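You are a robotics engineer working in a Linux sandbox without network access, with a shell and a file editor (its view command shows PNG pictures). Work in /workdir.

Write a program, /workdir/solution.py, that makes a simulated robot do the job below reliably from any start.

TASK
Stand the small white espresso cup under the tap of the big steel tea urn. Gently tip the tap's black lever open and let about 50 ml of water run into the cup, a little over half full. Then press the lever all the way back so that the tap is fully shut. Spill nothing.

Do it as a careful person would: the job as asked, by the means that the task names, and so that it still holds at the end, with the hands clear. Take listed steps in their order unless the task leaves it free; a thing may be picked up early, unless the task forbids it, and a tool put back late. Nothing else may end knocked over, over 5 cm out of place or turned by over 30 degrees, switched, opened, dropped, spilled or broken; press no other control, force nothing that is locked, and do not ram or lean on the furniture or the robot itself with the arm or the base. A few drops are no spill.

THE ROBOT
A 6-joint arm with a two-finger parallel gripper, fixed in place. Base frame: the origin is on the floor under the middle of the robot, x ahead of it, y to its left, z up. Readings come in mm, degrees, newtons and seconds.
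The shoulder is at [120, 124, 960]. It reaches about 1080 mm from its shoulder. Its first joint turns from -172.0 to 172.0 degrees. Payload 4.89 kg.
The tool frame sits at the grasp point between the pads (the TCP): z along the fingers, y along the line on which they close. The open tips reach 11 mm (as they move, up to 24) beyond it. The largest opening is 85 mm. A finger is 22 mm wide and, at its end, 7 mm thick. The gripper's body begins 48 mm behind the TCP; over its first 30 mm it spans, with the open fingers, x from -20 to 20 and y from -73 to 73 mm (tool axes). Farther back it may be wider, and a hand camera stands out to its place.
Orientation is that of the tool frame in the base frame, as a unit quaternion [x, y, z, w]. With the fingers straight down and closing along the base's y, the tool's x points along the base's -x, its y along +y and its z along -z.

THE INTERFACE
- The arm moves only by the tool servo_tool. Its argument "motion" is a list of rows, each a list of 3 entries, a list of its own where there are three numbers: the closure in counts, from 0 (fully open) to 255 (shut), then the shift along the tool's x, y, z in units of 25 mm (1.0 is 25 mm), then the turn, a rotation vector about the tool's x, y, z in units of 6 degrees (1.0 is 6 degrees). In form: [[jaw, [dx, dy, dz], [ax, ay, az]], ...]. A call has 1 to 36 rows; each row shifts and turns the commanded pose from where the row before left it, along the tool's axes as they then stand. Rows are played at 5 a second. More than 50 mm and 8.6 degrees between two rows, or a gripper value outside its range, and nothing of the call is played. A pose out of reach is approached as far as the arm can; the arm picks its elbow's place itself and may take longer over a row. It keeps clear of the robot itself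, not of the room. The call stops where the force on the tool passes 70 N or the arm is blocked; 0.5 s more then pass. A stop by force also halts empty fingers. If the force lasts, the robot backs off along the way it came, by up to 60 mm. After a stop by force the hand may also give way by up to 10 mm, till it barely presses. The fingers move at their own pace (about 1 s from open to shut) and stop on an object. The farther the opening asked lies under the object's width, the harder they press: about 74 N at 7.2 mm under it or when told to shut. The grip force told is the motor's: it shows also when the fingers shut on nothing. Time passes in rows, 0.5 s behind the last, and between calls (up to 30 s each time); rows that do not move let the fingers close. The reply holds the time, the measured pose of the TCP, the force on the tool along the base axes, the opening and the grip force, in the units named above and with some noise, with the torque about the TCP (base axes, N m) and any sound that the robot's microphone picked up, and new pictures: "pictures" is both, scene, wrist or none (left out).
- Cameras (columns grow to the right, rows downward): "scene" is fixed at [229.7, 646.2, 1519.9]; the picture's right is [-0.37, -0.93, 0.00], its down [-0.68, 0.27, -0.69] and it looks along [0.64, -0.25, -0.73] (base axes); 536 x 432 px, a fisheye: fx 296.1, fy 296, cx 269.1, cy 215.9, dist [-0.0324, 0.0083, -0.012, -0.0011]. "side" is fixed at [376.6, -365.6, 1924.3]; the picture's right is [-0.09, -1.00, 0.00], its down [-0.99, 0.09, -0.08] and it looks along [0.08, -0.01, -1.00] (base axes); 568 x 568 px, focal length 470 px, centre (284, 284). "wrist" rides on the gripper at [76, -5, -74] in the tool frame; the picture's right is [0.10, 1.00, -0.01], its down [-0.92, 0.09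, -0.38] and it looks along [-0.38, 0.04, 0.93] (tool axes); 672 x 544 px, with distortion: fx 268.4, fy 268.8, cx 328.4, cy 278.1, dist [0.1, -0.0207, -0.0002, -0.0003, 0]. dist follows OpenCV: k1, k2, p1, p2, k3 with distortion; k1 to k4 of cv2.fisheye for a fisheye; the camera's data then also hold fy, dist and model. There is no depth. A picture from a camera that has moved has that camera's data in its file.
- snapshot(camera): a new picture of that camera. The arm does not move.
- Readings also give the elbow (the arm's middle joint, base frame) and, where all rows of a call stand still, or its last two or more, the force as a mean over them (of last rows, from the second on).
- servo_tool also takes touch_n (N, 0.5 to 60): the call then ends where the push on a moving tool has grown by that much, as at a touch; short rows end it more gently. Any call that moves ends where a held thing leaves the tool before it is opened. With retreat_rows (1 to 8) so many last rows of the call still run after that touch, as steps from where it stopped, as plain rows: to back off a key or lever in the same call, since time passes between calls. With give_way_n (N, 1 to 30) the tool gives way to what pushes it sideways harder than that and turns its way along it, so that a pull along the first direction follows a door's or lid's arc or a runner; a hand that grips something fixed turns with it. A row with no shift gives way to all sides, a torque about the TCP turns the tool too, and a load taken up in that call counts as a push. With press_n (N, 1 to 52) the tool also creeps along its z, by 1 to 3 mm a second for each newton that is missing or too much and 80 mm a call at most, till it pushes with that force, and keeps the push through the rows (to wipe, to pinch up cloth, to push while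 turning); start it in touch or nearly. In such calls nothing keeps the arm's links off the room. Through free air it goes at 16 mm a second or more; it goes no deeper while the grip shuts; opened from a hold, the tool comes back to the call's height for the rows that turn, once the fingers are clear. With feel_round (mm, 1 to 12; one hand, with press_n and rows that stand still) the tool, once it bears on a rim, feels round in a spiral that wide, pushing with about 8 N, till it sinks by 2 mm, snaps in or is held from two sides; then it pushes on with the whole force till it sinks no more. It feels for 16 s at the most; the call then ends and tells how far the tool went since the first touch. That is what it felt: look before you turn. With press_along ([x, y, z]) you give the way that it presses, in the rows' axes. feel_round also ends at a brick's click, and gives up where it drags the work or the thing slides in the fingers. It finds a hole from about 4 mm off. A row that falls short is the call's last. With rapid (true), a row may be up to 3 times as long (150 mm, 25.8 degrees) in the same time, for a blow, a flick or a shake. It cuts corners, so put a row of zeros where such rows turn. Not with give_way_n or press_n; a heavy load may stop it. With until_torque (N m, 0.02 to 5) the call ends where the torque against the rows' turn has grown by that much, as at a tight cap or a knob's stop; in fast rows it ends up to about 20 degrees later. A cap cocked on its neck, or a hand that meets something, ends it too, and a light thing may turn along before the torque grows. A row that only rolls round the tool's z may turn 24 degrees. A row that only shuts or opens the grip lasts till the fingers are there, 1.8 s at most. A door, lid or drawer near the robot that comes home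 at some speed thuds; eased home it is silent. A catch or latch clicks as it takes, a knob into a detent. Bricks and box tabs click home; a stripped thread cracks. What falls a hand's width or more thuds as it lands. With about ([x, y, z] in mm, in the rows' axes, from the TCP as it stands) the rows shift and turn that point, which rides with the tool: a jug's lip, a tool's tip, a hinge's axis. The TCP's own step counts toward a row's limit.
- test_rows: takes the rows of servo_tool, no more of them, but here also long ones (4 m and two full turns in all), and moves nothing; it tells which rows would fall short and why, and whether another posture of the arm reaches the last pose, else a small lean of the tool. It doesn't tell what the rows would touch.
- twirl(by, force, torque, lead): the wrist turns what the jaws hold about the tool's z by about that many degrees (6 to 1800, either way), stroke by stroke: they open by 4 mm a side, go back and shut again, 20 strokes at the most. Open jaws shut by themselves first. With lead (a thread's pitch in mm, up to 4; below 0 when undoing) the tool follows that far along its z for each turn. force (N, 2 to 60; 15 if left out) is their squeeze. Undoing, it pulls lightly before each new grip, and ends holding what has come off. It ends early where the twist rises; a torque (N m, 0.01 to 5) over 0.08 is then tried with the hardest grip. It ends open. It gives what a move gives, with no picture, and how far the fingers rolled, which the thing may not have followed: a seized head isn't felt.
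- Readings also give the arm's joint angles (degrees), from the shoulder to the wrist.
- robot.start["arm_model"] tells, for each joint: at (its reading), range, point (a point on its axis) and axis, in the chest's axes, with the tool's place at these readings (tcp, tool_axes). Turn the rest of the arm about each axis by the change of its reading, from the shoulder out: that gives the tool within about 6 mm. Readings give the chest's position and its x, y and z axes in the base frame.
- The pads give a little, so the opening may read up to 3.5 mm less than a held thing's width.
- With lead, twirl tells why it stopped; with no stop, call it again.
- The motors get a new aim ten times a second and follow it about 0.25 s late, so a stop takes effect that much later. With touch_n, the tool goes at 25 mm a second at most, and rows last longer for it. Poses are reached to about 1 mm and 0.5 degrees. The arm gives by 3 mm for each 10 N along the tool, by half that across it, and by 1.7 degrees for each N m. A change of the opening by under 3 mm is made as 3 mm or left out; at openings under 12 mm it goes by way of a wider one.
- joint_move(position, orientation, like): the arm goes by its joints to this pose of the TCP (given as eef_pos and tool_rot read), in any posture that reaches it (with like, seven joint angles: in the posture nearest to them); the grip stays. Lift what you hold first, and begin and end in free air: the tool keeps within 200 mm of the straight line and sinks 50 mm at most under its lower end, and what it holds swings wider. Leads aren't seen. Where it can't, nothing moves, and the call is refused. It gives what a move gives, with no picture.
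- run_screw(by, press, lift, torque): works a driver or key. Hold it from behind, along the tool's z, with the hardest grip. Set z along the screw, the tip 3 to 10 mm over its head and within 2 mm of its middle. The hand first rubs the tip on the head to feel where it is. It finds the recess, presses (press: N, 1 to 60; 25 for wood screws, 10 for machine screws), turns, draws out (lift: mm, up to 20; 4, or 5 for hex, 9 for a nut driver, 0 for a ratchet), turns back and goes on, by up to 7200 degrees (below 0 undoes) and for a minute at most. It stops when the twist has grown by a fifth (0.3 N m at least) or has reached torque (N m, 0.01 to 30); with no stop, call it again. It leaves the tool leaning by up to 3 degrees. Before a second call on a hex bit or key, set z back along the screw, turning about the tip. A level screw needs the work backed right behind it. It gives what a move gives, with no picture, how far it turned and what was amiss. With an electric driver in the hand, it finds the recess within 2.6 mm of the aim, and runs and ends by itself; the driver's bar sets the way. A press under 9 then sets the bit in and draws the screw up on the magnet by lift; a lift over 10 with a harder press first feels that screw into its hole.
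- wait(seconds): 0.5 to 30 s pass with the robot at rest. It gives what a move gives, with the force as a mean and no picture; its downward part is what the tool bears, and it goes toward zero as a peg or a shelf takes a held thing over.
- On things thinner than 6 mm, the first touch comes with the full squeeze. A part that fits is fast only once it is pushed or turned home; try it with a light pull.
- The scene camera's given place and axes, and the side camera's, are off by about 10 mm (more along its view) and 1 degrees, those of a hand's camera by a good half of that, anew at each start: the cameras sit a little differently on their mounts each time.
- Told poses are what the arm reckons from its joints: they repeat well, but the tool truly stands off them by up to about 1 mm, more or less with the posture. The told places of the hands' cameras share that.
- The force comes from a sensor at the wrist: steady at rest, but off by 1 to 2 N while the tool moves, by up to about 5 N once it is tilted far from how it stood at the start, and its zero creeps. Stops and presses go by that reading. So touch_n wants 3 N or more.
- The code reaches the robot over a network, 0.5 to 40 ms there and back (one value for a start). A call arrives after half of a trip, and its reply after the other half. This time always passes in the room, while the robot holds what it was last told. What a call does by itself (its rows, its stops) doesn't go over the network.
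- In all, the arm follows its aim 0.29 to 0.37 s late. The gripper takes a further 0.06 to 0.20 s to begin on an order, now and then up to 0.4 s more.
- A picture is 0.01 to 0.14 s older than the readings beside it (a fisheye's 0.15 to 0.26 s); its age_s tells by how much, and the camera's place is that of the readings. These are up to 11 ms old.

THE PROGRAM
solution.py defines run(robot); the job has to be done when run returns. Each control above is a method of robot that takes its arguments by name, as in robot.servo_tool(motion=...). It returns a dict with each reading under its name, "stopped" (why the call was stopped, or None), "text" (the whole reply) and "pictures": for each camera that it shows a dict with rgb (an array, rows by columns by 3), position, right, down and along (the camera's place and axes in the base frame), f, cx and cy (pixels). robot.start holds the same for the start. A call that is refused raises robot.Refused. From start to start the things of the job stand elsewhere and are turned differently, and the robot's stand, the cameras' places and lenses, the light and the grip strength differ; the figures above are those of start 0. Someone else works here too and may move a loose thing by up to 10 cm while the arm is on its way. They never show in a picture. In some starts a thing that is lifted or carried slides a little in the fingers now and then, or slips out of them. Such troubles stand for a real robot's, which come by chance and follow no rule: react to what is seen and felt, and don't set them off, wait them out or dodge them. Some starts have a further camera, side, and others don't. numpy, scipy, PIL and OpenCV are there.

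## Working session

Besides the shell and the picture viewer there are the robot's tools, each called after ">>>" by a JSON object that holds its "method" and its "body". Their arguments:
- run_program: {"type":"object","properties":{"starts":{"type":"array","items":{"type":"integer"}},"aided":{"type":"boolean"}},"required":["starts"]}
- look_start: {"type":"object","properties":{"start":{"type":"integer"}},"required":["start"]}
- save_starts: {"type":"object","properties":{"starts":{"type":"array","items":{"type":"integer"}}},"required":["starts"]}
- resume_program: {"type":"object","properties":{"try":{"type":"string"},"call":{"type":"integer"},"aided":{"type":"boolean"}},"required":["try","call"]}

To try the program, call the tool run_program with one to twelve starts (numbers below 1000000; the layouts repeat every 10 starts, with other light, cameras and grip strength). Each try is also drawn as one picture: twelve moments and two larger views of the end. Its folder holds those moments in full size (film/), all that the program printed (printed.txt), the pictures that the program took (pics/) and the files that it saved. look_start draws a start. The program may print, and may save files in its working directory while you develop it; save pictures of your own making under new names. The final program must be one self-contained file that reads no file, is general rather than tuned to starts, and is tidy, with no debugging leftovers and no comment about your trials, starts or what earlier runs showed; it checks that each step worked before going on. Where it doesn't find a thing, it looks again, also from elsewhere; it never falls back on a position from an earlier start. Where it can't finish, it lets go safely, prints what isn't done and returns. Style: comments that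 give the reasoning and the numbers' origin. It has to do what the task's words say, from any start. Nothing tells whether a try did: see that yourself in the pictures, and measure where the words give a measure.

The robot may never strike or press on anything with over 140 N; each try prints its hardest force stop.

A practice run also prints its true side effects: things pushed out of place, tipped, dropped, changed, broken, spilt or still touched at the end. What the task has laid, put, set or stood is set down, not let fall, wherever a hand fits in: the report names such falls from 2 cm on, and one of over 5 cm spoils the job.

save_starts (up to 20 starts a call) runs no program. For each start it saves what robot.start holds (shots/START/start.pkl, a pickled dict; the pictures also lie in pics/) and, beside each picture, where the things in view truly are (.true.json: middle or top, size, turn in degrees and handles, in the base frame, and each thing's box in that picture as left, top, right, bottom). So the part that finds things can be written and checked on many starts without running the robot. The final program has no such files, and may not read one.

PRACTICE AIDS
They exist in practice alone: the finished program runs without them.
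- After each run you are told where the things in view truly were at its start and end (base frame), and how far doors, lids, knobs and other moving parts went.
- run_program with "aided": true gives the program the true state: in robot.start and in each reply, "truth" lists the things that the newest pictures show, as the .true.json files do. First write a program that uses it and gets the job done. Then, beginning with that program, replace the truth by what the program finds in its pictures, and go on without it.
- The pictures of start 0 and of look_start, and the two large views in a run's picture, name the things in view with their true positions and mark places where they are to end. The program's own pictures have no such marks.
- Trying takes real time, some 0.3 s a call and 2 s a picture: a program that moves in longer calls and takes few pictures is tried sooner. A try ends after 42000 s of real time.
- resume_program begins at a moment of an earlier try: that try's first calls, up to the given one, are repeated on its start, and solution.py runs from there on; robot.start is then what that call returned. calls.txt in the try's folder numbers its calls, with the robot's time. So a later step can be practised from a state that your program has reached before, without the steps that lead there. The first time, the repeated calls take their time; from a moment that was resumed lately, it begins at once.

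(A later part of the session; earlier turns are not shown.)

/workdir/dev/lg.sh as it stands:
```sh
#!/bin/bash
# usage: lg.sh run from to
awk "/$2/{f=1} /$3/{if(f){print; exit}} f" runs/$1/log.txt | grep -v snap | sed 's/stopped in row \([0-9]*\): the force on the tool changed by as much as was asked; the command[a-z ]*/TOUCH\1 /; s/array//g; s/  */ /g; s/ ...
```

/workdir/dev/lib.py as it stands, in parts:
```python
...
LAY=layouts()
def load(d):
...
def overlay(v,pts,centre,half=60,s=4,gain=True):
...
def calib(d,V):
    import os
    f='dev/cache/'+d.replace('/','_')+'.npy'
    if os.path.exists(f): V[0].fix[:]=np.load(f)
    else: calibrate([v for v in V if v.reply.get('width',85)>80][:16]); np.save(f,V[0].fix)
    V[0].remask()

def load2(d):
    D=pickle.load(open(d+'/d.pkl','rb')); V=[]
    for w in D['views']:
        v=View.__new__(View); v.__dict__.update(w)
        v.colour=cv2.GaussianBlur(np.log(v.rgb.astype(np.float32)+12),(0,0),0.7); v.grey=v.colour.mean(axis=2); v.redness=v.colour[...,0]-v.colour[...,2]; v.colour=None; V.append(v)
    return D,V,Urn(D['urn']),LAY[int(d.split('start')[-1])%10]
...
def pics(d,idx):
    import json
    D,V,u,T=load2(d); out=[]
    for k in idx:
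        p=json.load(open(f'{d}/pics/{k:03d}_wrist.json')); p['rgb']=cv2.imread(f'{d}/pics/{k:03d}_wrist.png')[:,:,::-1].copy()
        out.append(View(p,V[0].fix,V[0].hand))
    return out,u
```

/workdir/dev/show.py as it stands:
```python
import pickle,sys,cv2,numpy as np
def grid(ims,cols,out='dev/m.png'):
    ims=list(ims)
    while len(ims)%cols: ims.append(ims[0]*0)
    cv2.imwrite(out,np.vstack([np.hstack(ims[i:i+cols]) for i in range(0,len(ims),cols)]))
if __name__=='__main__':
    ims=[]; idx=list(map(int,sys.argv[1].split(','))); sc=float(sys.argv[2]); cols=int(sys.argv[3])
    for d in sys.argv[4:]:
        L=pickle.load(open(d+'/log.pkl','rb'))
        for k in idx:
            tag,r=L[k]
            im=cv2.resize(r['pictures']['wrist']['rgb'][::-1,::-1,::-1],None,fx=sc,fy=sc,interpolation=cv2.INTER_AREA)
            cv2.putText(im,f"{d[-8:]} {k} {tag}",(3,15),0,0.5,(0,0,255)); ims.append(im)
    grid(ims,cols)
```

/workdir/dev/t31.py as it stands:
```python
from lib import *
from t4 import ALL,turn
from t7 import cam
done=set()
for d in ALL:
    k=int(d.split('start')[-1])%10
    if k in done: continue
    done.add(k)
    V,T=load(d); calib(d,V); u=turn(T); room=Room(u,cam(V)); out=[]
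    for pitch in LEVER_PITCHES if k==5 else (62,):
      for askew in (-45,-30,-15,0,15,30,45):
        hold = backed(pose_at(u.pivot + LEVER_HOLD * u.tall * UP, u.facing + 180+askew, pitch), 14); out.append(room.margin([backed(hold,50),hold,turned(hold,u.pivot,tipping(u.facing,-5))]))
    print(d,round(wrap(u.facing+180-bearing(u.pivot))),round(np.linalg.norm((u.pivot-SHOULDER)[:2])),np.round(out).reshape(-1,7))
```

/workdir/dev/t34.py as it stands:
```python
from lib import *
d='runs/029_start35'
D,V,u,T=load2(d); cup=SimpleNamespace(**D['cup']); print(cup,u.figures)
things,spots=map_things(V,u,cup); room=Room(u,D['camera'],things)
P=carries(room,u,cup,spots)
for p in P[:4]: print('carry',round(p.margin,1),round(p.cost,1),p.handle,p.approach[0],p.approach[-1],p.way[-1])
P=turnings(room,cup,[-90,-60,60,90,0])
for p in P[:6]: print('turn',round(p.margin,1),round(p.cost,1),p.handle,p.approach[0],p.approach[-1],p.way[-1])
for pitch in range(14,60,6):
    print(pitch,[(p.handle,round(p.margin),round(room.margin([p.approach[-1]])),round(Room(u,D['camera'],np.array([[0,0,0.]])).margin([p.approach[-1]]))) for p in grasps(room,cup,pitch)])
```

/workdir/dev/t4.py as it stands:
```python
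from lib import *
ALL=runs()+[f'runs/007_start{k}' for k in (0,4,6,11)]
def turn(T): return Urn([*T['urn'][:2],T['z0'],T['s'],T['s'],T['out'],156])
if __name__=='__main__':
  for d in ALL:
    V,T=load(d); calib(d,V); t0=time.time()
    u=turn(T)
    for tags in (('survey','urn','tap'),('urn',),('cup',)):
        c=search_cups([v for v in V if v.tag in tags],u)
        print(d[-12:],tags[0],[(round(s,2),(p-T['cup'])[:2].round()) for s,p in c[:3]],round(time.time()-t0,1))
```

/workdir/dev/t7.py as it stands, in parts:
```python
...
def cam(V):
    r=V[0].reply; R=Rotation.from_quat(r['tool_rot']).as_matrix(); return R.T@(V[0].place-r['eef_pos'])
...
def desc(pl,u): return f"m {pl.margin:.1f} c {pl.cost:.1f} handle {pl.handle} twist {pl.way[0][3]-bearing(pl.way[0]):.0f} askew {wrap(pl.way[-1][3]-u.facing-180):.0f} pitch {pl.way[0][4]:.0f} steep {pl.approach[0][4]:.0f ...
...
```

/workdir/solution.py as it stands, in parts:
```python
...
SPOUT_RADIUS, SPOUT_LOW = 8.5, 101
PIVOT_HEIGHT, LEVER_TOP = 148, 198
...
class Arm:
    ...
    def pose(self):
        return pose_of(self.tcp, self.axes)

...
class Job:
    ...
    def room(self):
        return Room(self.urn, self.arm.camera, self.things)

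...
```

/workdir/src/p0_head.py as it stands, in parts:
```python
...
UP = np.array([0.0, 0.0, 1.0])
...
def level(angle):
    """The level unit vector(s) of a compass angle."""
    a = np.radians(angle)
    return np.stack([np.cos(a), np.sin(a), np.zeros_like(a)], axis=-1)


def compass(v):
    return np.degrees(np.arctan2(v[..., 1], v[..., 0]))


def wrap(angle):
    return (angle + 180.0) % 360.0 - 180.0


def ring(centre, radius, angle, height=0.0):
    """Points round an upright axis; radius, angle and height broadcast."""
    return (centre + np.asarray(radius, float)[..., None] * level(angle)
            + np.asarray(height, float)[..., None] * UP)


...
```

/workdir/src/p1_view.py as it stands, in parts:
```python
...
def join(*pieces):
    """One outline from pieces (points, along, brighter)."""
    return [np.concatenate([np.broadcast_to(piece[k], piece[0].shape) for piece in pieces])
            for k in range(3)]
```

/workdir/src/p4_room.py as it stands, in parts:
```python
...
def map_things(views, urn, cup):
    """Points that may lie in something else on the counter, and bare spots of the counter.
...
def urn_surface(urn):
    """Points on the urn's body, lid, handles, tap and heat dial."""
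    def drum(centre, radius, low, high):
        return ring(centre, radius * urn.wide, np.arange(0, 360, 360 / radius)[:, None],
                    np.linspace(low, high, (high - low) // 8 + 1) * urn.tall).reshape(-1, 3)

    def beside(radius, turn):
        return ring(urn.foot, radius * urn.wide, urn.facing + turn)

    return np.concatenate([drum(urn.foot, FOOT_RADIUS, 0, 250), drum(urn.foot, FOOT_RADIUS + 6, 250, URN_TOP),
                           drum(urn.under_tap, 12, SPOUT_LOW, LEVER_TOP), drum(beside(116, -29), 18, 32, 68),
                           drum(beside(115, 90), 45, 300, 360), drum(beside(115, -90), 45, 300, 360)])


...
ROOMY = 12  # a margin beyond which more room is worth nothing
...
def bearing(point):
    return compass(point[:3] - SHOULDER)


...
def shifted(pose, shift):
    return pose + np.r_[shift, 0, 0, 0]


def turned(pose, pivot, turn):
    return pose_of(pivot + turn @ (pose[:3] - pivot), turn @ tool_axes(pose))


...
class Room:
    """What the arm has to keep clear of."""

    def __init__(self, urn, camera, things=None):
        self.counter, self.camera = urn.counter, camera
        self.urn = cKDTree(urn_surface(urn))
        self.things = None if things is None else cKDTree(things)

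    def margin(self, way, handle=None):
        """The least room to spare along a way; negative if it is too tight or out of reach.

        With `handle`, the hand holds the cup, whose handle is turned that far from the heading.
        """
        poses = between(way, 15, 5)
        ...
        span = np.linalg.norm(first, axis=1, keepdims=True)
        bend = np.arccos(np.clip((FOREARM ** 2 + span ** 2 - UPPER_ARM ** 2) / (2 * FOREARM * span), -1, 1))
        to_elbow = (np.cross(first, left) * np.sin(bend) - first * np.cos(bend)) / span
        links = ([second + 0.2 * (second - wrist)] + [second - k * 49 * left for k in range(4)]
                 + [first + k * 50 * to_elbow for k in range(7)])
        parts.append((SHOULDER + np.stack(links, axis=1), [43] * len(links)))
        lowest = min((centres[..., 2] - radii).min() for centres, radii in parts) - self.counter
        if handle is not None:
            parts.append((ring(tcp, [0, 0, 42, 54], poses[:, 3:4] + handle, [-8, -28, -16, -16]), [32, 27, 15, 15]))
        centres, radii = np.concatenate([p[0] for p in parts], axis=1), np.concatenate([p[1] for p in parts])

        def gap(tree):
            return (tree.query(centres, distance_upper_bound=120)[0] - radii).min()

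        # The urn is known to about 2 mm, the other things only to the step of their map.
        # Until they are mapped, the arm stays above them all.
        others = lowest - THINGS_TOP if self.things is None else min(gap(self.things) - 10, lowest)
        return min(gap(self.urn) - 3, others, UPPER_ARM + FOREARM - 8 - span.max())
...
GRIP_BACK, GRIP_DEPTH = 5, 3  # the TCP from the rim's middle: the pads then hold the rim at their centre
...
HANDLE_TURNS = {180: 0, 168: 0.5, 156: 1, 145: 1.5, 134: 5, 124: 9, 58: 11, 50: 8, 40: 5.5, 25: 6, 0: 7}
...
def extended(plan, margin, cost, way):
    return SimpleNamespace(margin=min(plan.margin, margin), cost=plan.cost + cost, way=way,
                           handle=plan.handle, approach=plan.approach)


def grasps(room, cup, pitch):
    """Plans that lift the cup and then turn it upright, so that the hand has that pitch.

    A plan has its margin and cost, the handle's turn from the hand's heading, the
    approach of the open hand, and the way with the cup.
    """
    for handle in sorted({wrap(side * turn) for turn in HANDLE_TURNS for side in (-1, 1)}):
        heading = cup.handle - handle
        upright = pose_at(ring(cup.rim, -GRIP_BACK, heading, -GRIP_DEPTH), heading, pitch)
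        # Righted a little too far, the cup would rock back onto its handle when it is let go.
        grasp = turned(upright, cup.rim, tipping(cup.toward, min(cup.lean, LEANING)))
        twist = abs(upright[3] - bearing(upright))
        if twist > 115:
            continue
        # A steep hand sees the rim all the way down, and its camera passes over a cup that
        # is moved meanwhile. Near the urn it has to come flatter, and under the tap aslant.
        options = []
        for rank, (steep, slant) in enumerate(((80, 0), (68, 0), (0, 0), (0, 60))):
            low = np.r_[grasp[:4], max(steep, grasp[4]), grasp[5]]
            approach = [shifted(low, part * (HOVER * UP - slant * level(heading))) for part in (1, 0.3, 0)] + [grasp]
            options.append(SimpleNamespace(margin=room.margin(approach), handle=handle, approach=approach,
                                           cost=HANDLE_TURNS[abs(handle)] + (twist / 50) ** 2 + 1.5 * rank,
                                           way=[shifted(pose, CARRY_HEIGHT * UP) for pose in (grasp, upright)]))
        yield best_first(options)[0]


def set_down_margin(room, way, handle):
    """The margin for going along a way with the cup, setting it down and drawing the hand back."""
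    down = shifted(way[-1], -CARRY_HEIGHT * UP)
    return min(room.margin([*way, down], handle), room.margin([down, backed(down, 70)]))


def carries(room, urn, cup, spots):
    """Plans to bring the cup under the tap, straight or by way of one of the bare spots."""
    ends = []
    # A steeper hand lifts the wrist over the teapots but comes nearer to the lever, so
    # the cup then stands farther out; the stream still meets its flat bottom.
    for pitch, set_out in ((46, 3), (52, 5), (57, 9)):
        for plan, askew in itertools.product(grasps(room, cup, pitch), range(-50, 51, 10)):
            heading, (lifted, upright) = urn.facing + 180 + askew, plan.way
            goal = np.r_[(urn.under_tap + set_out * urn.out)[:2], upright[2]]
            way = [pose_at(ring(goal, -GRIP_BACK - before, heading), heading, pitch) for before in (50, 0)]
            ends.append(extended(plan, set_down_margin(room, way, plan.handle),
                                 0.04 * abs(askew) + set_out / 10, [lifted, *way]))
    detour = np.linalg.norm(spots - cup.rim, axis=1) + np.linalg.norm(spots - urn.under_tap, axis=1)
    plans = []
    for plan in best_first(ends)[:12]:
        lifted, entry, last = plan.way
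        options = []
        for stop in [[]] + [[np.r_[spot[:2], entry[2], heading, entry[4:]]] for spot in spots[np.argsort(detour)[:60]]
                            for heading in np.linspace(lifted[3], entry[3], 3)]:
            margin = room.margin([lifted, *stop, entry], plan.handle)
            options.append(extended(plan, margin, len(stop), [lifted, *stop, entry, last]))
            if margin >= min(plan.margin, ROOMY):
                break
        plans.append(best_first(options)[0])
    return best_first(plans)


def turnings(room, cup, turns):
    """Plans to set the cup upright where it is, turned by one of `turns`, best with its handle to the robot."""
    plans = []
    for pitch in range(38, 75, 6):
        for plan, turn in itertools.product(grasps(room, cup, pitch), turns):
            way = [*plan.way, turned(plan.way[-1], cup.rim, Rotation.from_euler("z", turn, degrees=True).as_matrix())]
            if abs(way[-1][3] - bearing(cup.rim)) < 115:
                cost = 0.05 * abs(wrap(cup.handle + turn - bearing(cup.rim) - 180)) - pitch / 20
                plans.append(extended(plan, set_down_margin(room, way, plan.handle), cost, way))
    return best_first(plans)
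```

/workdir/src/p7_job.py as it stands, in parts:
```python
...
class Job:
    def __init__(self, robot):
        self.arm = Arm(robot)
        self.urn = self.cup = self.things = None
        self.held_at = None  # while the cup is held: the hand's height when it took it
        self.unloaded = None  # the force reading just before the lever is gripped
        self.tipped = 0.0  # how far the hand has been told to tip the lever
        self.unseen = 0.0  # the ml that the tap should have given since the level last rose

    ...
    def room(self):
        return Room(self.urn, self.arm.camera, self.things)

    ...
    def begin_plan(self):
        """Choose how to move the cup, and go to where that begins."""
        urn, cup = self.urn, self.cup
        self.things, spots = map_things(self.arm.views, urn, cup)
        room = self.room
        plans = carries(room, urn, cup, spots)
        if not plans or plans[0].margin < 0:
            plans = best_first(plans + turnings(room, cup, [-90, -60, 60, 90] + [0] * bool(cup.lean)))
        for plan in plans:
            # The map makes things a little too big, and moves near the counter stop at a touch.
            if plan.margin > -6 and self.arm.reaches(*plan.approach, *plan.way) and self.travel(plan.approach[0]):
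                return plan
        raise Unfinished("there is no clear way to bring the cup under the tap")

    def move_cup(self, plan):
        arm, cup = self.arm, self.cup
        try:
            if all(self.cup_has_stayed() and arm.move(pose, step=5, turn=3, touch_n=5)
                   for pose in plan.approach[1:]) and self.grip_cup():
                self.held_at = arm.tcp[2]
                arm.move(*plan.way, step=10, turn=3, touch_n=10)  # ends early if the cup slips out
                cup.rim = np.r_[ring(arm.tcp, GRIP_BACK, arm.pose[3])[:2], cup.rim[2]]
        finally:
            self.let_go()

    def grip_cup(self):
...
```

View /workdir/dev/m.png

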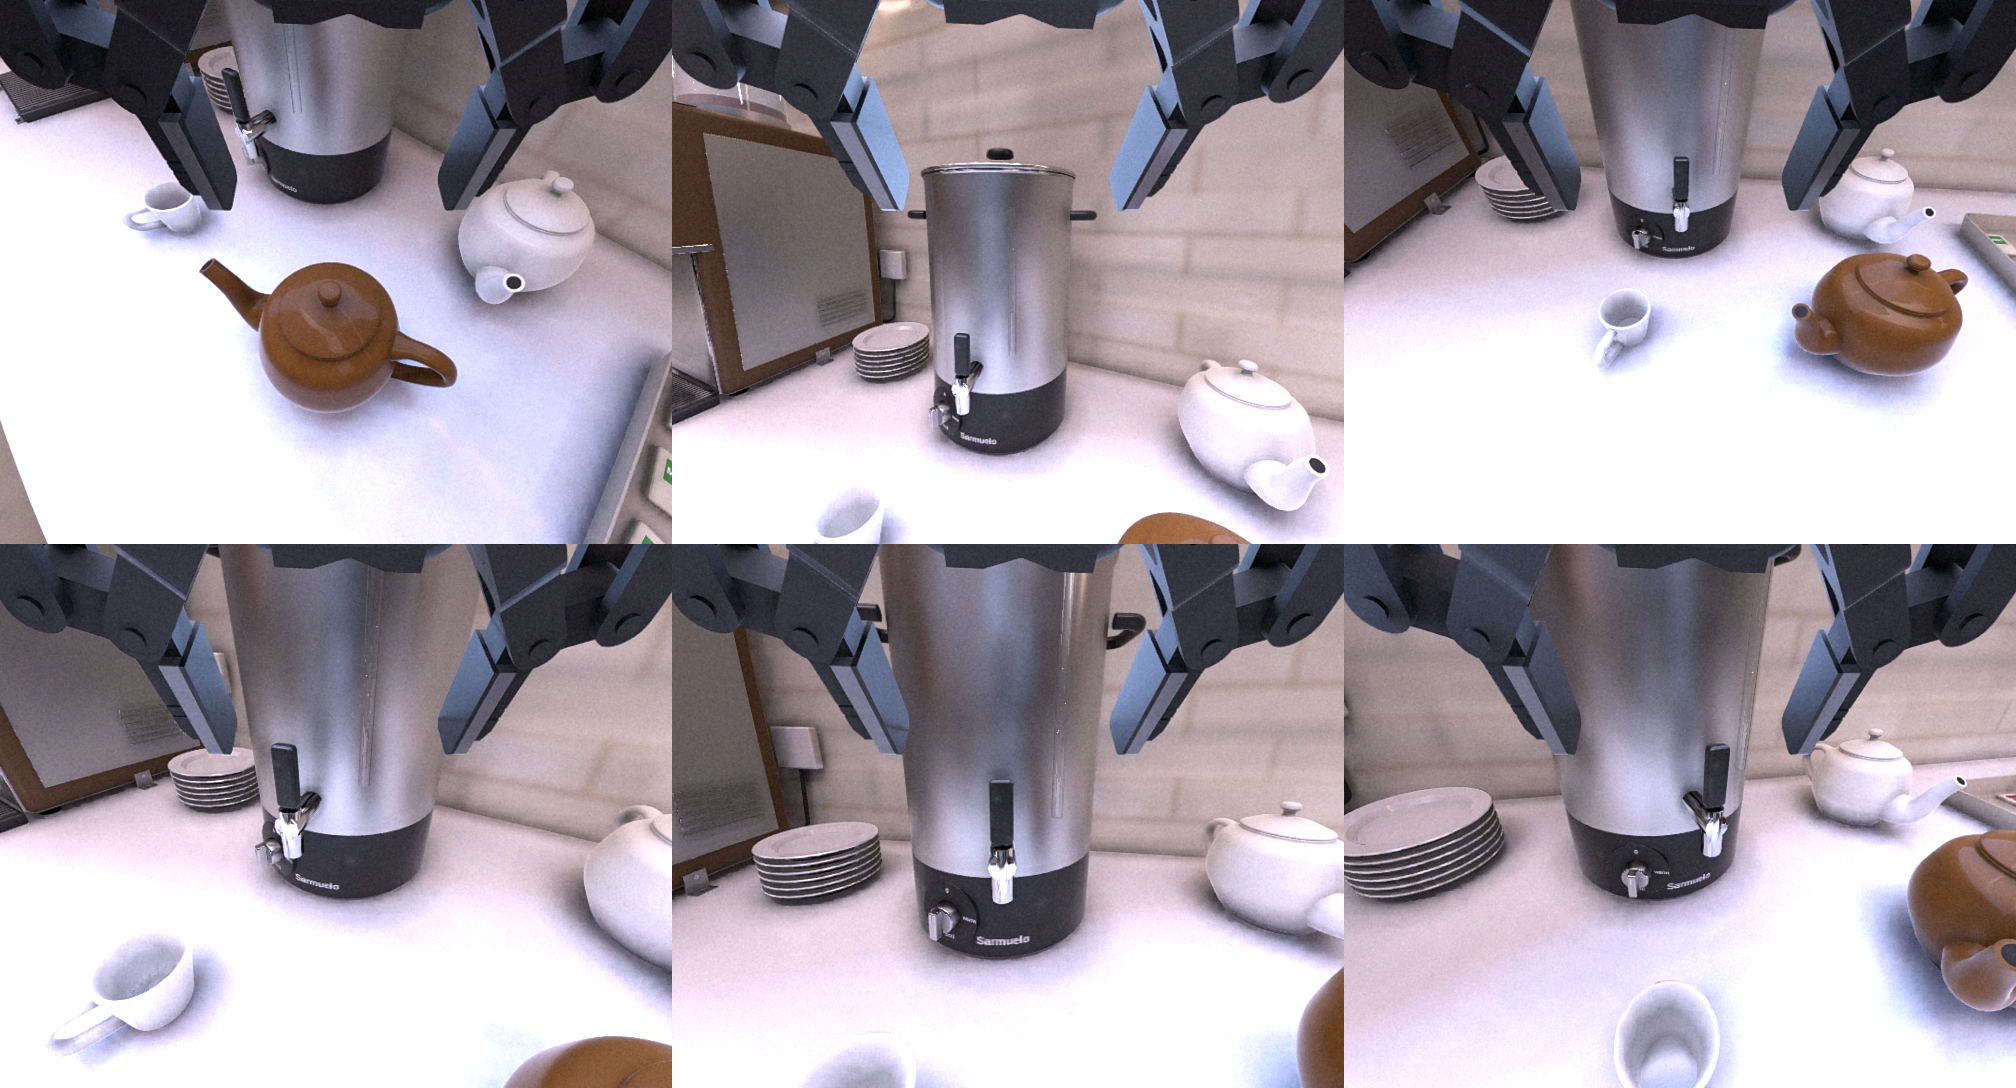

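```bash
cd /workdir && python - <<'E'
from dev.sub import sub
sub('src/p4_room.py',
('''"""Points on the urn's body, lid, handles, tap and heat dial."""''','''"""Points on the urn's body and lid, tap and its pipe, heat dial and level tube, and handles."""'''),
('''drum(urn.under_tap, 12, SPOUT_LOW, LEVER_TOP), drum(beside(116, -29), 18, 32, 68),
''','''drum(urn.under_tap, 12, SPOUT_LOW, LEVER_TOP), drum(beside(132, 0), 13, 122, 150),
                           drum(beside(116, -29), 18, 32, 68), drum(beside(121, 24), 7, 150, 380),
'''),
('''            options.append(SimpleNamespace(margin=room.margin(approach), handle=handle, approach=approach,
                                           cost=HANDLE_TURNS[abs(handle)] + (twist / 50) ** 2 + 1.5 * rank,
''','''            cramped = max(0, ROOMY - room.margin(approach[:1]))
            options.append(SimpleNamespace(margin=room.margin(approach), handle=handle, approach=approach,
                                           cost=HANDLE_TURNS[abs(handle)] + (twist / 50) ** 2 + 1.5 * rank + cramped,
'''),
('''    # the cup then stands farther out; the stream still meets its flat bottom.
    for pitch, set_out in ((46, 3), (52, 5), (57, 9)):''','''    # the cup then stands farther out; the stream still meets its flat bottom. A flatter
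    # hand gets at a cup that leans away from it under the tap.
    for pitch, set_out in ((46, 3), (52, 5), (57, 9), (35, 3)):'''),
('0.04 * abs(askew) + set_out / 10,','0.04 * abs(askew) + 0.08 * abs(pitch - 46),'))
E
timeout 300 python dev/t34.py | head -11; timeout 200 python - <<'E'
import sys; sys.path.insert(0,'dev')
s=open('dev/t31.py').read().replace('LEVER_PITCHES','(62,55,48)'); exec(s)
E
cat src/p*.py dev/tail.py > solution.py
```

```text
namespace(rim=array([ 530.82, -763.82,  976.88]), wide=np.float64(1.0266666666666668), handle=np.float64(308.90515899658203), toward=np.float64(304.90515899658203), lean=np.float64(15.740219116210938), score=np.float64(2.0342606271513572), fits=np.True_) [ 416.46 -876.46  916.04    1.03    1.03   48.5   156.15]
carry 1.2 12.1 40.0 [ 531.68 -698.29 1055.09  -90.06   47.84   -9.18] [ 530.54 -758.28  975.09  -90.06   47.84   -9.18] [ 527.1  -748.82  990.88 -111.5    35.      0.  ]
carry 1.3 12.5 40.0 [ 531.68 -698.29 1055.09  -90.06   47.84   -9.18] [ 530.54 -758.28  975.09  -90.06   47.84   -9.18] [ 526.27 -748.57  990.88 -101.5    35.      0.  ]
carry 1.3 12.9 40.0 [ 531.68 -698.29 1055.09  -90.06   47.84   -9.18] [ 530.54 -758.28  975.09  -90.06   47.84   -9.18] [ 525.4  -748.47  990.88  -91.5    35.      0.  ]
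carry 1.3 13.3 40.0 [ 531.68 -698.29 1055.09  -90.06   47.84   -9.18] [ 530.54 -758.28  975.09  -90.06   47.84   -9.18] [ 524.53 -748.53  990.88  -81.5    35.      0.  ]
turn 1.4 20.0 50.0 [ 542.94 -699.48 1054.94 -100.     49.08  -11.25] [ 531.39 -758.36  974.94 -100.     49.08  -11.25] [ 531.78 -758.92  990.88 -101.09   38.      0.  ]
turn -3.3 17.2 40.0 [ 531.68 -698.29 1055.09  -90.06   50.84   -9.18] [ 530.54 -758.28  975.09  -90.06   50.84   -9.18] [ 530.92 -758.82  990.88  -91.09   38.      0.  ]
turn 1.0 23.3 58.0 [ 551.68 -701.82 1054.79 -108.05   47.41  -12.68] [ 532.05 -758.52  974.79 -108.05   47.41  -12.68] [ 532.46 -759.1   990.88 -109.09   38.      0.  ]
turn -0.4 23.0 58.0 [ 551.68 -701.82 1054.79 -108.05   53.41  -12.68] [ 532.05 -758.52  974.79 -108.05   53.41  -12.68] [ 532.46 -759.1   990.88 -109.09   44.      0.  ]
turn -7.6 16.9 40.0 [ 531.68 -698.29 1055.09  -90.06   56.84   -9.18] [ 530.54 -758.28  975.09  -90.06   56.84   -9.18] [ 530.92 -758.82  990.88  -91.09   44.      0.  ]
turn -8.5 16.6 40.0 [ 531.68 -698.29 1055.09  -90.06   62.84   -9.18] [ 530.54 -758.28  975.09  -90.06   62.84   -9.18] [ 530.92 -758.82  990.88  -91.09   50.      0.  ]
runs/008_start1 24 791 [[-0. 11. 17. 20. 12.  3. -8.]]
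runs/008_start2 -46 798 [[-2.  9. 16. 19. 10.  1. -8.]]
runs/008_start3 -4 782 [[ 0. 11. 18. 21. 12.  4. -8.]]
runs/008_start5 -73 887 [[-154. -117.  -78.  -39.   -3.    4.   -7.]
 [-168. -123.  -74.  -25.   13.    5.   -1.]
 [-182. -128.  -69.  -12.   14.    6.    2.]]
runs/008_start7 -55 796 [[-11.   9.  16.  19.  10.   2.  -8.]]
runs/008_start8 -3 807 [[-1.  9. 16. 19. 10.  1. -8.]]
runs/008_start9 13 778 [[-1. 10. 17. 20. 11.  2. -8.]]
runs/008_start14 -6 780 [[-1. 10. 17. 20. 11.  3. -8.]]
runs/008_start16 -55 661 [[-1. 10. 17. 20. 11.  2. -8.]]
runs/008_start20 -21 793 [[-2. 10. 16. 19. 10.  2. -8.]]
```

>>> {"method": "resume_program", "body": {"try": "028_start35", "call": 216, "aided": true}}

```text
start 35: the program ran to its end; ended at 647 s after 122 calls; force stops 0; side effects: none; picture: runs/030_start35/film.png
truly, at the start (base frame, mm): espresso cup middle [449.0, -478.0, 946.0], turned -43.0 degrees; teapot lid middle [80.0, -654.0, 1050.0], turned 156.0 degrees; teapot middle [84.0, -656.0, 978.0], turned 156.0 degrees
truly, at the end (base frame, mm): espresso cup middle [530.0, -772.0, 946.0], turned -78.0 degrees
truly, parts that move: tea urn tap lever turns from 0 (shut) to 60 (open) degrees: 0 at the start, 0 to 7 on the way, 0 at the end; tea urn heat dial turns from 180 (shut) to 0 (open) degrees: 180 at the start, 179.7 to 180 on the way, 180 at the end; tea top drawer slides from 0 (shut) to 412 (open) mm: 0 at the start, 0 to 0 on the way, 0 at the end
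Done: the cup holds about 47 ml, and the tap is shut.
```

```bash
cd /workdir && dev/lg.sh 030_start35 "find_cup" "water" 420; python - <<'E'
import sys; sys.path.insert(0,'dev')
from lib import *
for k,T in sorted(LAY.items()):
    for (n,_),t in T['all'].items():
        if 'dial' in n:
            p=np.array(t['centre'])-np.r_[T['urn'][:2],T['z0']]; print(k,round(np.hypot(*p[:2])/T['s']),round(wrap(compass(p)-T['out'])),p[2],t['size'],t.get('yaw'))
E
```

```text
== 500.4 v14 find_cup [3] [ 530.2 -764.7 977.4] w 1.02 h 308.634765625 lean 14.98046875 s 2.04 off 11.0
59 517.1 23 [531.9, -698.5, 1055.5] [2.1, -4.2, -1.3] 85.2 0.0 [([537, -775, 944], -58, 16, [902, 986]), 0]
== 517.1 v14 begin_plan plan m 1.1 c 12.1 handle 40.0 appr [ 531.4 -699.2 1055.6 -90.5 47.5 -8.3] way [([ 529.9, -759.2, 992.6, -90.5, 47.5, -8.3]), ([ 545. , -703.2, 991.4, -111.6, 35. , 0. ]), ([ 526.6, -749.7, 991.4, -111.6, 35. , 0. ])] 
== 517.1 v14 cup_has_stayed True 
60 521.0 16 [529.8, -742, 999.7] [3.3, -3.9, -1.3] 85.2 0.1 [([537, -775, 944], -58, 16, [902, 986]), 0]
== 521.0 v14 cup_has_stayed True 
61 523.0 7 [529.9, -759, 974.8] [2.4, -4.1, -1.4] 85.2 0.1 [([537, -775, 944], -58, 16, [902, 986]), 0]
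== 523.0 v14 cup_has_stayed True 
62 524.1 2 [529.4, -759.8, 975.7] [2.4, -3.3, -1.7] 85.2 0.1 [([537, -775, 944], -58, 16, [902, 986]), 0]
63 526.3 5 [529.4, -759.7, 975.9] [2.8, -3.5, -1.6] 63.1 35.5 [([536, -775, 944], -58, 16, [901, 986]), 0]
== 526.3 v14 grip_cup True 
64 532.2 17 [528.4, -748.6, 991.5] [5.2, -1.6, -2.8] 63.1 35.5 [([531, -772, 964], -77, 2, [933, 995]), 0]
65 535.9 19 TOUCH16 [527.2, -748.5, 973.1] [2.6, -5.6, -0.7] 63.1 35.4 [([530, -773, 946], -78, 2, [915, 977]), 0]
66 538.0 4 [527.2, -748.5, 973.1] [2.5, -5.2, -1.1] 85.2 0.0 
67 541.6 15 [548.6, -695.6, 1013.5] [2.8, -4.4, -2.6] 85.2 0.1 [([530, -772, 946], -78, 0, [917, 974]), 0]
== 541.6 v14 let_go None 
69 547.7 27 [579, -661.9, 1132.9] [1.1, -2.3, -1.7] 85.2 0.1 [([530, -772, 946], -78, 0, [917, 974]), 0]
72 551.4 15 [509.6, -654.2, 1133.1] [2, -1.2, -1.4] 85.2 0.1 [([530, -772, 946], -78, 0, [917, 974]), 0]
75 555.3 16 [447.5, -686.2, 1132.9] [2.5, -0.4, -0.4] 85.2 0.0 [([530, -772, 946], -78, 0, [917, 974]), 0]
== 555.3 v17 find_cup [3] [ 524.9 -752.7 974.1] w 1.04 h -76.0 lean 0 s 2.42 off 4.5
== 555.3 v17 stand_cup None 
78 571.6 22 [539.4, -723.7, 1161.2] [1.3, -3.6, -1.5] 85.2 0.0 [([530, -772, 946], -78, 0, [917, 974]), 0]
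81 574.1 6 [539.4, -723.7, 1161.3] [1.4, -3.7, -1.4] 40.8 0.0 [([530, -772, 946], -78, 0, [917, 974]), 0]
82 577.2 12 [526.5, -750.2, 1119.5] [1.7, -3.4, -1.3] 40.8 0.1 [([530, -772, 946], -78, 0, [917, 974]), 0]
83 578.7 0 [526.5, -750.1, 1119.6] [1.6, -3.3, -1.1] 40.8 0.1 
84 580.7 4 [526.1, -749.9, 1119.6] [-1.3, -1.1, -0.7] 20.8 32.0 
85 582.2 0 [526.1, -749.9, 1119.6] [-1.3, -1, -0.7] 20.8 31.6 
86 583.3 2 [526.1, -749.9, 1119.6] [1.4, -3.8, -0.3] 20.8 31.5 
87 584.8 0 [526.1, -749.9, 1119.6] [1.2, -3.1, -0.7] 20.8 31.5 
88 585.6 1 [526.1, -749.9, 1119.6] [1.2, -2.5, -0.4] 20.8 31.2 [([530, -772, 946], -78, 0, [917, 974]), 0.1]
== 585.6 v18 water [ 0. 585.6] Traceback (most recent call last):
  File "<stdin>", line 6, in <module>
KeyError: 'size'
```

```bash
cd /workdir && python - <<'E'
import sys; sys.path.insert(0,'dev')
from lib import *
for k,T in sorted(LAY.items()):
    for (n,_),t in T['all'].items():
        if 'dial' in n:
            p=np.array(t['centre'])-np.r_[T['urn'][:2],T['z0']]; print(k,round(np.hypot(*p[:2])/T['s']),round(wrap(compass(p)-T['out'])),p[2])
V,u=pics('runs/028_start35',[93,100,111])
D,W,u2,T=load2('runs/028_start30')
ims=[]
for v,u in [(v,u) for v in V]+[(v,u2) for v in W[11:14]]:
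    c=ring(u.foot,116*u.wide,u.facing-29,50*u.tall)
    ims.append(overlay(v,ring(u.foot,np.array([116,125,134,140])*u.wide,u.facing-29,np.array([[32],[50],[68]])*u.tall),c,30,6))
grid(ims,3)
E
```

```text
0 124 -29 50.0
1 125 -29 52.0
2 124 -29 50.0
3 125 -29 52.0
4 125 -29 51.0
5 125 -29 53.0
6 125 -29 51.0
7 125 -28 50.0
8 125 -29 50.0
9 125 -29 51.0
```

View /workdir/dev/m.png

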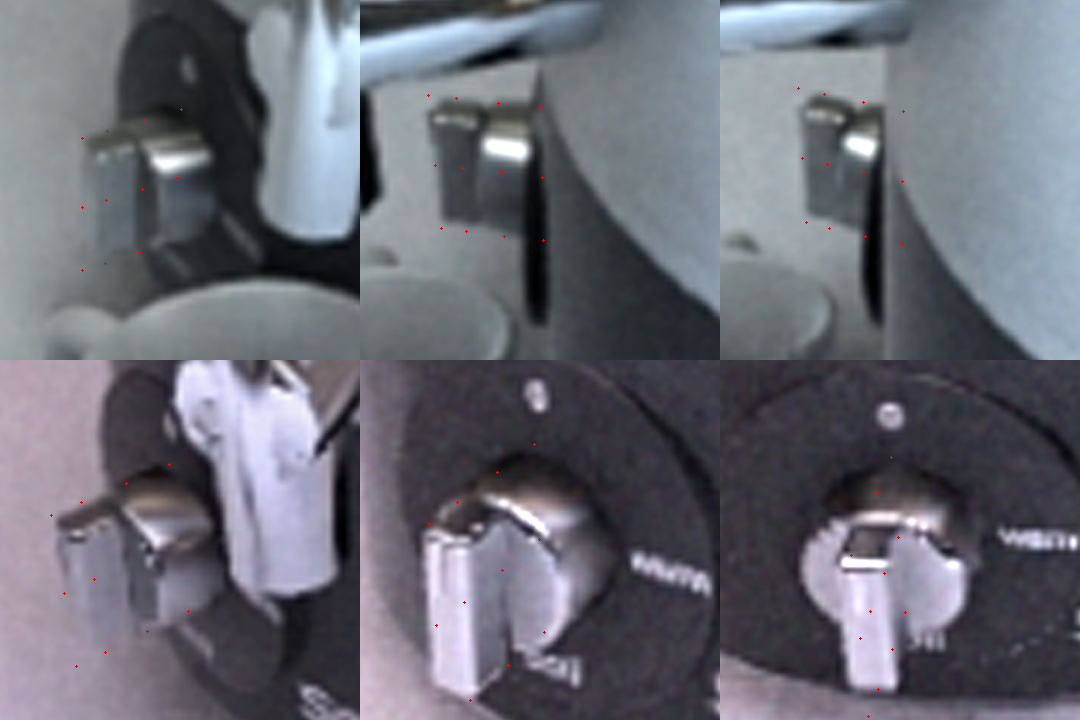

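```bash
cd /workdir; python - <<'E'
from dev.sub import sub
sub('src/p4_room.py',('drum(beside(116, -29), 18, 32, 68)','drum(beside(122, -29), 18, 32, 68)'),
('''            parts.append((ring(tcp, [0, 0, 42, 54], poses[:, 3:4] + handle, [-8, -28, -16, -16]), [32, 27, 15, 15]))
''','''            heading = poses[:, 3:4]
            cup = ring(ring(tcp, GRIP_BACK, heading), [0, 0, 42, 56], heading + handle, [-8, -28, -18, -18])
            parts.append((cup, [32, 27, 15, 15]))
'''))
E
cat dev/mc.py
```

```text
from lib import *
from t4 import ALL,turn
from t7 import cam,desc
part=int(sys.argv[1]); N=int(sys.argv[2]); done=set()
for d in ALL:
    k=int(d.split('start')[-1])%10
    if k in done or k%2!=part: continue
    done.add(k); rng=np.random.default_rng(k)
    V,T=load(d); calib(d,V); u=turn(T); t0=time.time()
    W=[v for v in V if v.tag!='near']; cup0=SimpleNamespace(rim=T['cup']-1.5*UP,handle=T['handle'],lean=0,toward=0)
    P,spots=map_things(W,u,cup0); room=Room(u,cam(V),P); ms=[]
    while len(ms)<N:
        rim=ring(cup0.rim,rng.uniform(40,100),rng.uniform(0,360)); h=rng.uniform(0,360)
        c=SimpleNamespace(rim=rim,handle=h,toward=h,lean=16*(rng.random()<.35))
        B=ring(rim,[0,55],h,-15)
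        if min((room.urn.query(B)[0]-[36,19]).min(),(room.things.query(B)[0]-[36,19]).min())<0 or np.linalg.norm((spots-rim)[:,:2],axis=1).min()>70: continue
        pl=carries(room,u,c,spots); m=pl[0].margin if pl else -99
        if m<0:
            pl=best_first(pl+turnings(room,c,[-90,-60,60,90]+[0]*bool(c.lean)))
            print(k,'hard',rim,round(h),c.lean,round(m,1),desc(pl[0],u),'carry' if np.linalg.norm((pl[0].way[-1][:3]-u.under_tap)[:2])<25 else 'turn',flush=True)
        ms.append(m)
    print(k,np.sort(np.round(ms)),round((time.time()-t0)/N,1),flush=True)
```

```bash
cd /workdir && cat > dev/mc2.py <<'E'
# cup carried as planned, then found leaning under the tap: is there a plan?
from lib import *
from t4 import ALL,turn
from t7 import cam,desc
part=int(sys.argv[1]); done=set()
for d in ALL:
    k=int(d.split('start')[-1])%10
    if k in done or k%2!=part: continue
    done.add(k)
    V,T=load(d); calib(d,V); u=turn(T); t0=time.time()
    W=[v for v in V if v.tag!='near']; cup0=SimpleNamespace(rim=T['cup']-1.5*UP,handle=T['handle'],lean=0,toward=0)
    P,spots=map_things(W,u,cup0); room=Room(u,cam(V),P)
    p=carries(room,u,cup0,spots)[0]; print(k,'first',desc(p,u),'handle ends',round(wrap(p.way[-1][3]+p.handle-u.facing)),round(time.time()-t0),flush=True)
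    out=[]
    for rel in range(-135,136,15):
        h=u.facing+rel; rim=ring(u.under_tap+3*u.out,13,h,57); c=SimpleNamespace(rim=rim,handle=h,toward=h,lean=16)
        pl=carries(room,u,c,spots); m=pl[0].margin if pl else -99; s=f'{rel}:{m:.0f}'
        if m<0:
            t=turnings(room,c,[-90,-60,60,90,0]); s+=f'/{t[0].margin:.0f}' if t else '/none'
        out.append(s)
    print('   ',' '.join(out),flush=True)
E
(timeout 570 python dev/mc2.py 0 > dev/mc0.txt 2>&1 &); timeout 570 python dev/mc2.py 1; sleep 5; cat dev/mc0.txt
```

```text
1 first m 5.7 c 5.2 handle -145.0 twist 55 askew -40 pitch 35 steep 80 n 3 handle ends -5 1
    -135:-14/-12 -120:-16/-16 -105:-12/-9 -90:-2/-10 -75:-0/-0 -60:-0/4 -45:-0/5 -30:-0/4 -15:-0/5 0:-2/1 15:-10/-9 30:-9/-10 45:-1/-13 60:-2/-4 75:-3/-6 90:-6/-8 105:-8/-8 120:-6/-8 135:-11/-13
3 first m 7.4 c 4.0 handle 145.0 twist -65 askew -20 pitch 46 steep 80 n 3 handle ends -55 3
    -135:-12/-15 -120:-14/-16 -105:-9/-10 -90:-1/-2 -75:4 -60:6 -45:6 -30:6 -15:6 0:6 15:3 30:6 45:-0/-3 60:-1/-7 75:0 90:1 105:1 120:3 135:-9/-9
5 first m 7.4 c 7.5 handle 40.0 twist -32 askew 40 pitch 46 steep 80 n 3 handle ends -100 2
    -135:-12/-12 -120:-13/-16 -105:1 -90:0 -75:-2/-2 -60:-1/-2 -45:6 -30:6 -15:6 0:6 15:6 30:6 45:6 60:6 75:6 90:6 105:3 120:2 135:-8/-9
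7 first m 5.6 c 1.0 handle -180.0 twist -49 askew 0 pitch 46 steep 80 n 3 handle ends 0 3
    -135:-11/-11 -120:-14/-16 -105:-0/-0 -90:-2/-2 -75:1 -60:1 -45:1 -30:1 -15:1 0:1 15:1 30:1 45:1 60:1 75:1 90:1 105:-0/-0 120:-0/-0 135:-9/-10
9 first m 5.4 c 5.8 handle 145.0 twist -55 askew 40 pitch 52 steep 80 n 4 handle ends 5 5
2 first m 4.6 c 6.7 handle -40.0 twist 32 askew -20 pitch 46 steep 80 n 3 handle ends 120 2
    -135:-11/-13 -120:-13/-15 -105:-2/-1 -90:-2/-3 -75:-1/-1 -60:1 -45:1 -30:1 -15:1 0:2 15:2 30:2 45:2 60:1 75:-1/-3 90:-2/-5 105:-0/-0 120:-0/-0 135:-10/-12
8 first m 4.8 c 2.1 handle -180.0 twist -11 askew -40 pitch 52 steep 80 n 3 handle ends -40 1
    -135:-11/-14 -120:-14/-15 -105:-6/-9 -90:-3/-10 -75:-2/-4 -60:1 -45:1 -30:1 -15:1 0:1 15:-4/-10 30:-13/-10 45:-1/-6 60:-4/-8 75:-3/-2 90:0 105:1 120:-7/-9 135:-10/-12
4 first m 6.8 c 3.8 handle 145.0 twist -61 askew -20 pitch 46 steep 80 n 3 handle ends -55 3
    -135:-10/-11 -120:-14/-16 -105:-5/-10 -90:-2/-4 -75:3 -60:3 -45:3 -30:3 -15:3 0:3 15:3 30:3 45:0 60:-1/-10 75:-1/-3 90:-1/-1 105:1 120:1 135:-9/-10
6 first m 5.6 c 3.7 handle 145.0 twist -74 askew 0 pitch 46 steep 80 n 3 handle ends -35 3
    -135:-10/-11 -120:-13/-14 -105:-8/-1 -90:-2/-2 -75:3 -60:3 -45:3 -30:3 -15:3 0:3 15:3 30:3 45:3 60:1 75:1 90:-1/3 105:-6/-6 120:2 135:-8/-9
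0 first m 4.9 c 2.9 handle -180.0 twist -56 askew -30 pitch 52 steep 80 n 3 handle ends -30 1
    -135:-12/-14 -120:-14/-14 -105:-7/-11 -90:-3/-10 -75:-2/-3 -60:1 -45:1 -30:1 -15:1 0:1 15:1 30:1 45:0 60:-4/-6 75:-1/-1 90:-2/-2 105:-4/-4 120:-2/-7 135:-9/-12
```

```bash
cd /workdir && python - <<'E'
from dev.sub import sub
sub('src/p4_room.py',
('for pitch, set_out in ((46, 3), (52, 5), (57, 9), (35, 3)):','for pitch, set_out, cost in ((46, 3, 0.3), (52, 5, 0.5), (57, 9, 0.9), (35, 3, 5)):'),
('0.04 * abs(askew) + 0.08 * abs(pitch - 46),','cost + 0.04 * abs(askew),'),
('''    """Plans to set the cup upright where it is, turned by one of `turns`, best with its handle to the robot."""
    plans = []
    for pitch in range(38, 75, 6):
        for plan, turn in itertools.product(grasps(room, cup, pitch), turns):
            way = [*plan.way, turned(plan.way[-1], cup.rim, Rotation.from_euler("z", turn, degrees=True).as_matrix())]
            if abs(way[-1][3] - bearing(cup.rim)) < 115:
                cost = 0.05 * abs(wrap(cup.handle + turn - bearing(cup.rim) - 180)) - pitch / 20
                plans.append(extended(plan, set_down_margin(room, way, plan.handle), cost, way))
''','''    """Plans to set the cup upright and turned, best with its handle to the robot, so that it can be taken better.

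    It stays where it is, unless that is close to the tap.
    """
    plans = []
    drawn_out = 50 * (np.linalg.norm((cup.rim - urn.under_tap)[:2]) < 50)
    for pitch in range(38, 75, 6):
        for plan, turn in itertools.product(grasps(room, cup, pitch), [-90, -60, 60, 90] + [0] * bool(cup.lean)):
            lifted, upright = plan.way
            end = turned(upright, cup.rim, Rotation.from_euler("z", turn, degrees=True).as_matrix())
            way = [lifted, shifted(end, -drawn_out * level(upright[3]))]
            if abs(end[3] - bearing(cup.rim)) < 115:
                cost = 0.05 * abs(wrap(cup.handle + turn - bearing(cup.rim) - 180)) - pitch / 20
                plans.append(extended(plan, set_down_margin(room, way, plan.handle), cost, way))
'''),('def turnings(room, cup, turns):','def turnings(room, urn, cup):'))
sub('src/p7_job.py',('turnings(room, cup, [-90, -60, 60, 90] + [0] * bool(cup.lean))','turnings(room, urn, cup)'))
sub('dev/mc2.py',('turnings(room,c,[-90,-60,60,90,0])','turnings(room,u,c)'))
sub('dev/mc.py',('turnings(room,c,[-90,-60,60,90]+[0]*bool(c.lean))','turnings(room,u,c)'))
E
(timeout 570 python dev/mc2.py 0 > dev/mc0.txt 2>&1 &); timeout 570 python dev/mc2.py 1; sleep 5; cat dev/mc0.txt
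```

```text
1 first m 5.7 c 9.3 handle -145.0 twist 55 askew -40 pitch 35 steep 80 n 3 handle ends -5 1
    -135:-14/-14 -120:-16/-16 -105:-12/-9 -90:-2/-4 -75:-0/1 -60:-0/4 -45:-0/5 -30:-0/4 -15:-0/5 0:-2/-2 15:-10/-5 30:-11/-6 45:-5/-11 60:-4/-2 75:-4/-2 90:-9/-8 105:-8/-10 120:-6/-7 135:-11/-8
3 first m 7.4 c 4.3 handle 145.0 twist -65 askew -20 pitch 46 steep 80 n 3 handle ends -55 3
    -135:-12/-15 -120:-14/-14 -105:-9/-10 -90:-1/-1 -75:4 -60:6 -45:6 -30:6 -15:6 0:6 15:3 30:6 45:-0/6 60:-4/7 75:-3/7 90:-2/7 105:1 120:3 135:-9/-7
5 first m 7.4 c 7.8 handle 40.0 twist -32 askew 40 pitch 46 steep 80 n 3 handle ends -100 2
    -135:-12/-12 -120:-13/-13 -105:1 -90:0 -75:-3/-2 -60:-4/-2 -45:6 -30:6 -15:6 0:6 15:6 30:6 45:6 60:6 75:6 90:6 105:3 120:-7/2 135:-8/-7
7 first m 5.9 c 1.5 handle -180.0 twist -49 askew 0 pitch 52 steep 80 n 3 handle ends 0 3
    -135:-11/-14 -120:-14/-14 -105:-3/-0 -90:-2/-2 -75:1 -60:1 -45:1 -30:1 -15:1 0:1 15:1 30:1 45:1 60:1 75:1 90:1 105:-2/1 120:-3/-0 135:-9/-9
9 first m 5.4 c 5.8 handle 145.0 twist -55 askew 40 pitch 52 steep 80 n 4 handle ends 5 6
2 first m 4.8 c 7.2 handle -40.0 twist 32 askew -20 pitch 52 steep 80 n 3 handle ends 120 2
    -135:-11/-13 -120:-13/-13 -105:-2/-0 -90:-2/-2 -75:-1/2 -60:2 -45:2 -30:2 -15:2 0:2 15:2 30:2 45:2 60:2 75:-1/1 90:-2/-1 105:-2/1 120:-1/-0 135:-10/-10
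8 first m 4.8 c 2.1 handle -180.0 twist -11 askew -40 pitch 52 steep 80 n 3 handle ends -40 1
    -135:-11/-13 -120:-14/-14 -105:-6/-9 -90:-3/-3 -75:-2/2 -60:1 -45:1 -30:1 -15:1 0:1 15:-4/2 30:-13/2 45:-1/2 60:-4/2 75:-3/2 90:0 105:1 120:-7/-8 135:-10/-10
4 first m 6.8 c 4.1 handle 145.0 twist -61 askew -20 pitch 46 steep 80 n 3 handle ends -55 2
    -135:-10/-13 -120:-14/-14 -105:-5/-2 -90:-2/-1 -75:3 -60:3 -45:3 -30:3 -15:3 0:3 15:3 30:3 45:0 60:-1/4 75:-4/4 90:-3/4 105:1 120:1 135:-9/-9
6 first m 6.0 c 4.2 handle 145.0 twist -74 askew 0 pitch 52 steep 80 n 3 handle ends -35 3
    -135:-10/-13 -120:-13/-13 -105:-8/-2 -90:-2/-3 -75:3 -60:3 -45:3 -30:3 -15:3 0:3 15:3 30:3 45:3 60:1 75:1 90:-1/1 105:-6/2 120:2 135:-8/-8
0 first m 4.9 c 3.0 handle -180.0 twist -56 askew -30 pitch 52 steep 80 n 3 handle ends -30 1
    -135:-12/-13 -120:-14/-14 -105:-7/-9 -90:-3/-3 -75:-2/-1 -60:1 -45:1 -30:1 -15:1 0:1 15:1 30:1 45:0 60:-4/-1 75:-3/-1 90:-3/-2 105:-4/-4 120:-2/-7 135:-9/-9
```

```bash
cd /workdir && python - <<'E'
from dev.sub import sub
sub('src/p4_room.py',
('''    """What the arm has to keep clear of."""

    def __init__(self, urn, camera, things=None):
        self.counter, self.camera = urn.counter, camera
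''','''    """What the arm has to keep clear of, and the grasps that it didn't get through with."""

    def __init__(self, urn, camera, things=None, missed=()):
        self.counter, self.camera, self.missed = urn.counter, camera, missed
'''),
('''        if twist > 115:
            continue
''','''        if twist > 115 or sum(np.abs(grasp - pose).max() < 5 for pose in room.missed) > 1:
            continue
'''))
sub('src/p7_job.py',
('''        self.held_at = None  # while''','''        self.missed = []  # grasps that didn't get hold of the cup; after two misses another one is chosen
        self.held_at = None  # while'''),
('Room(self.urn, self.arm.camera, self.things)','Room(self.urn, self.arm.camera, self.things, self.missed)'),
('''                cup.rim = np.r_[ring(arm.tcp, GRIP_BACK, arm.pose[3])[:2], cup.rim[2]]
''','''                cup.rim = np.r_[ring(arm.tcp, GRIP_BACK, arm.pose[3])[:2], cup.rim[2]]
            else:
                self.missed.append(plan.approach[-1])
'''))
E
cat src/p*.py dev/tail.py > solution.py
```

```text
(no output)
```

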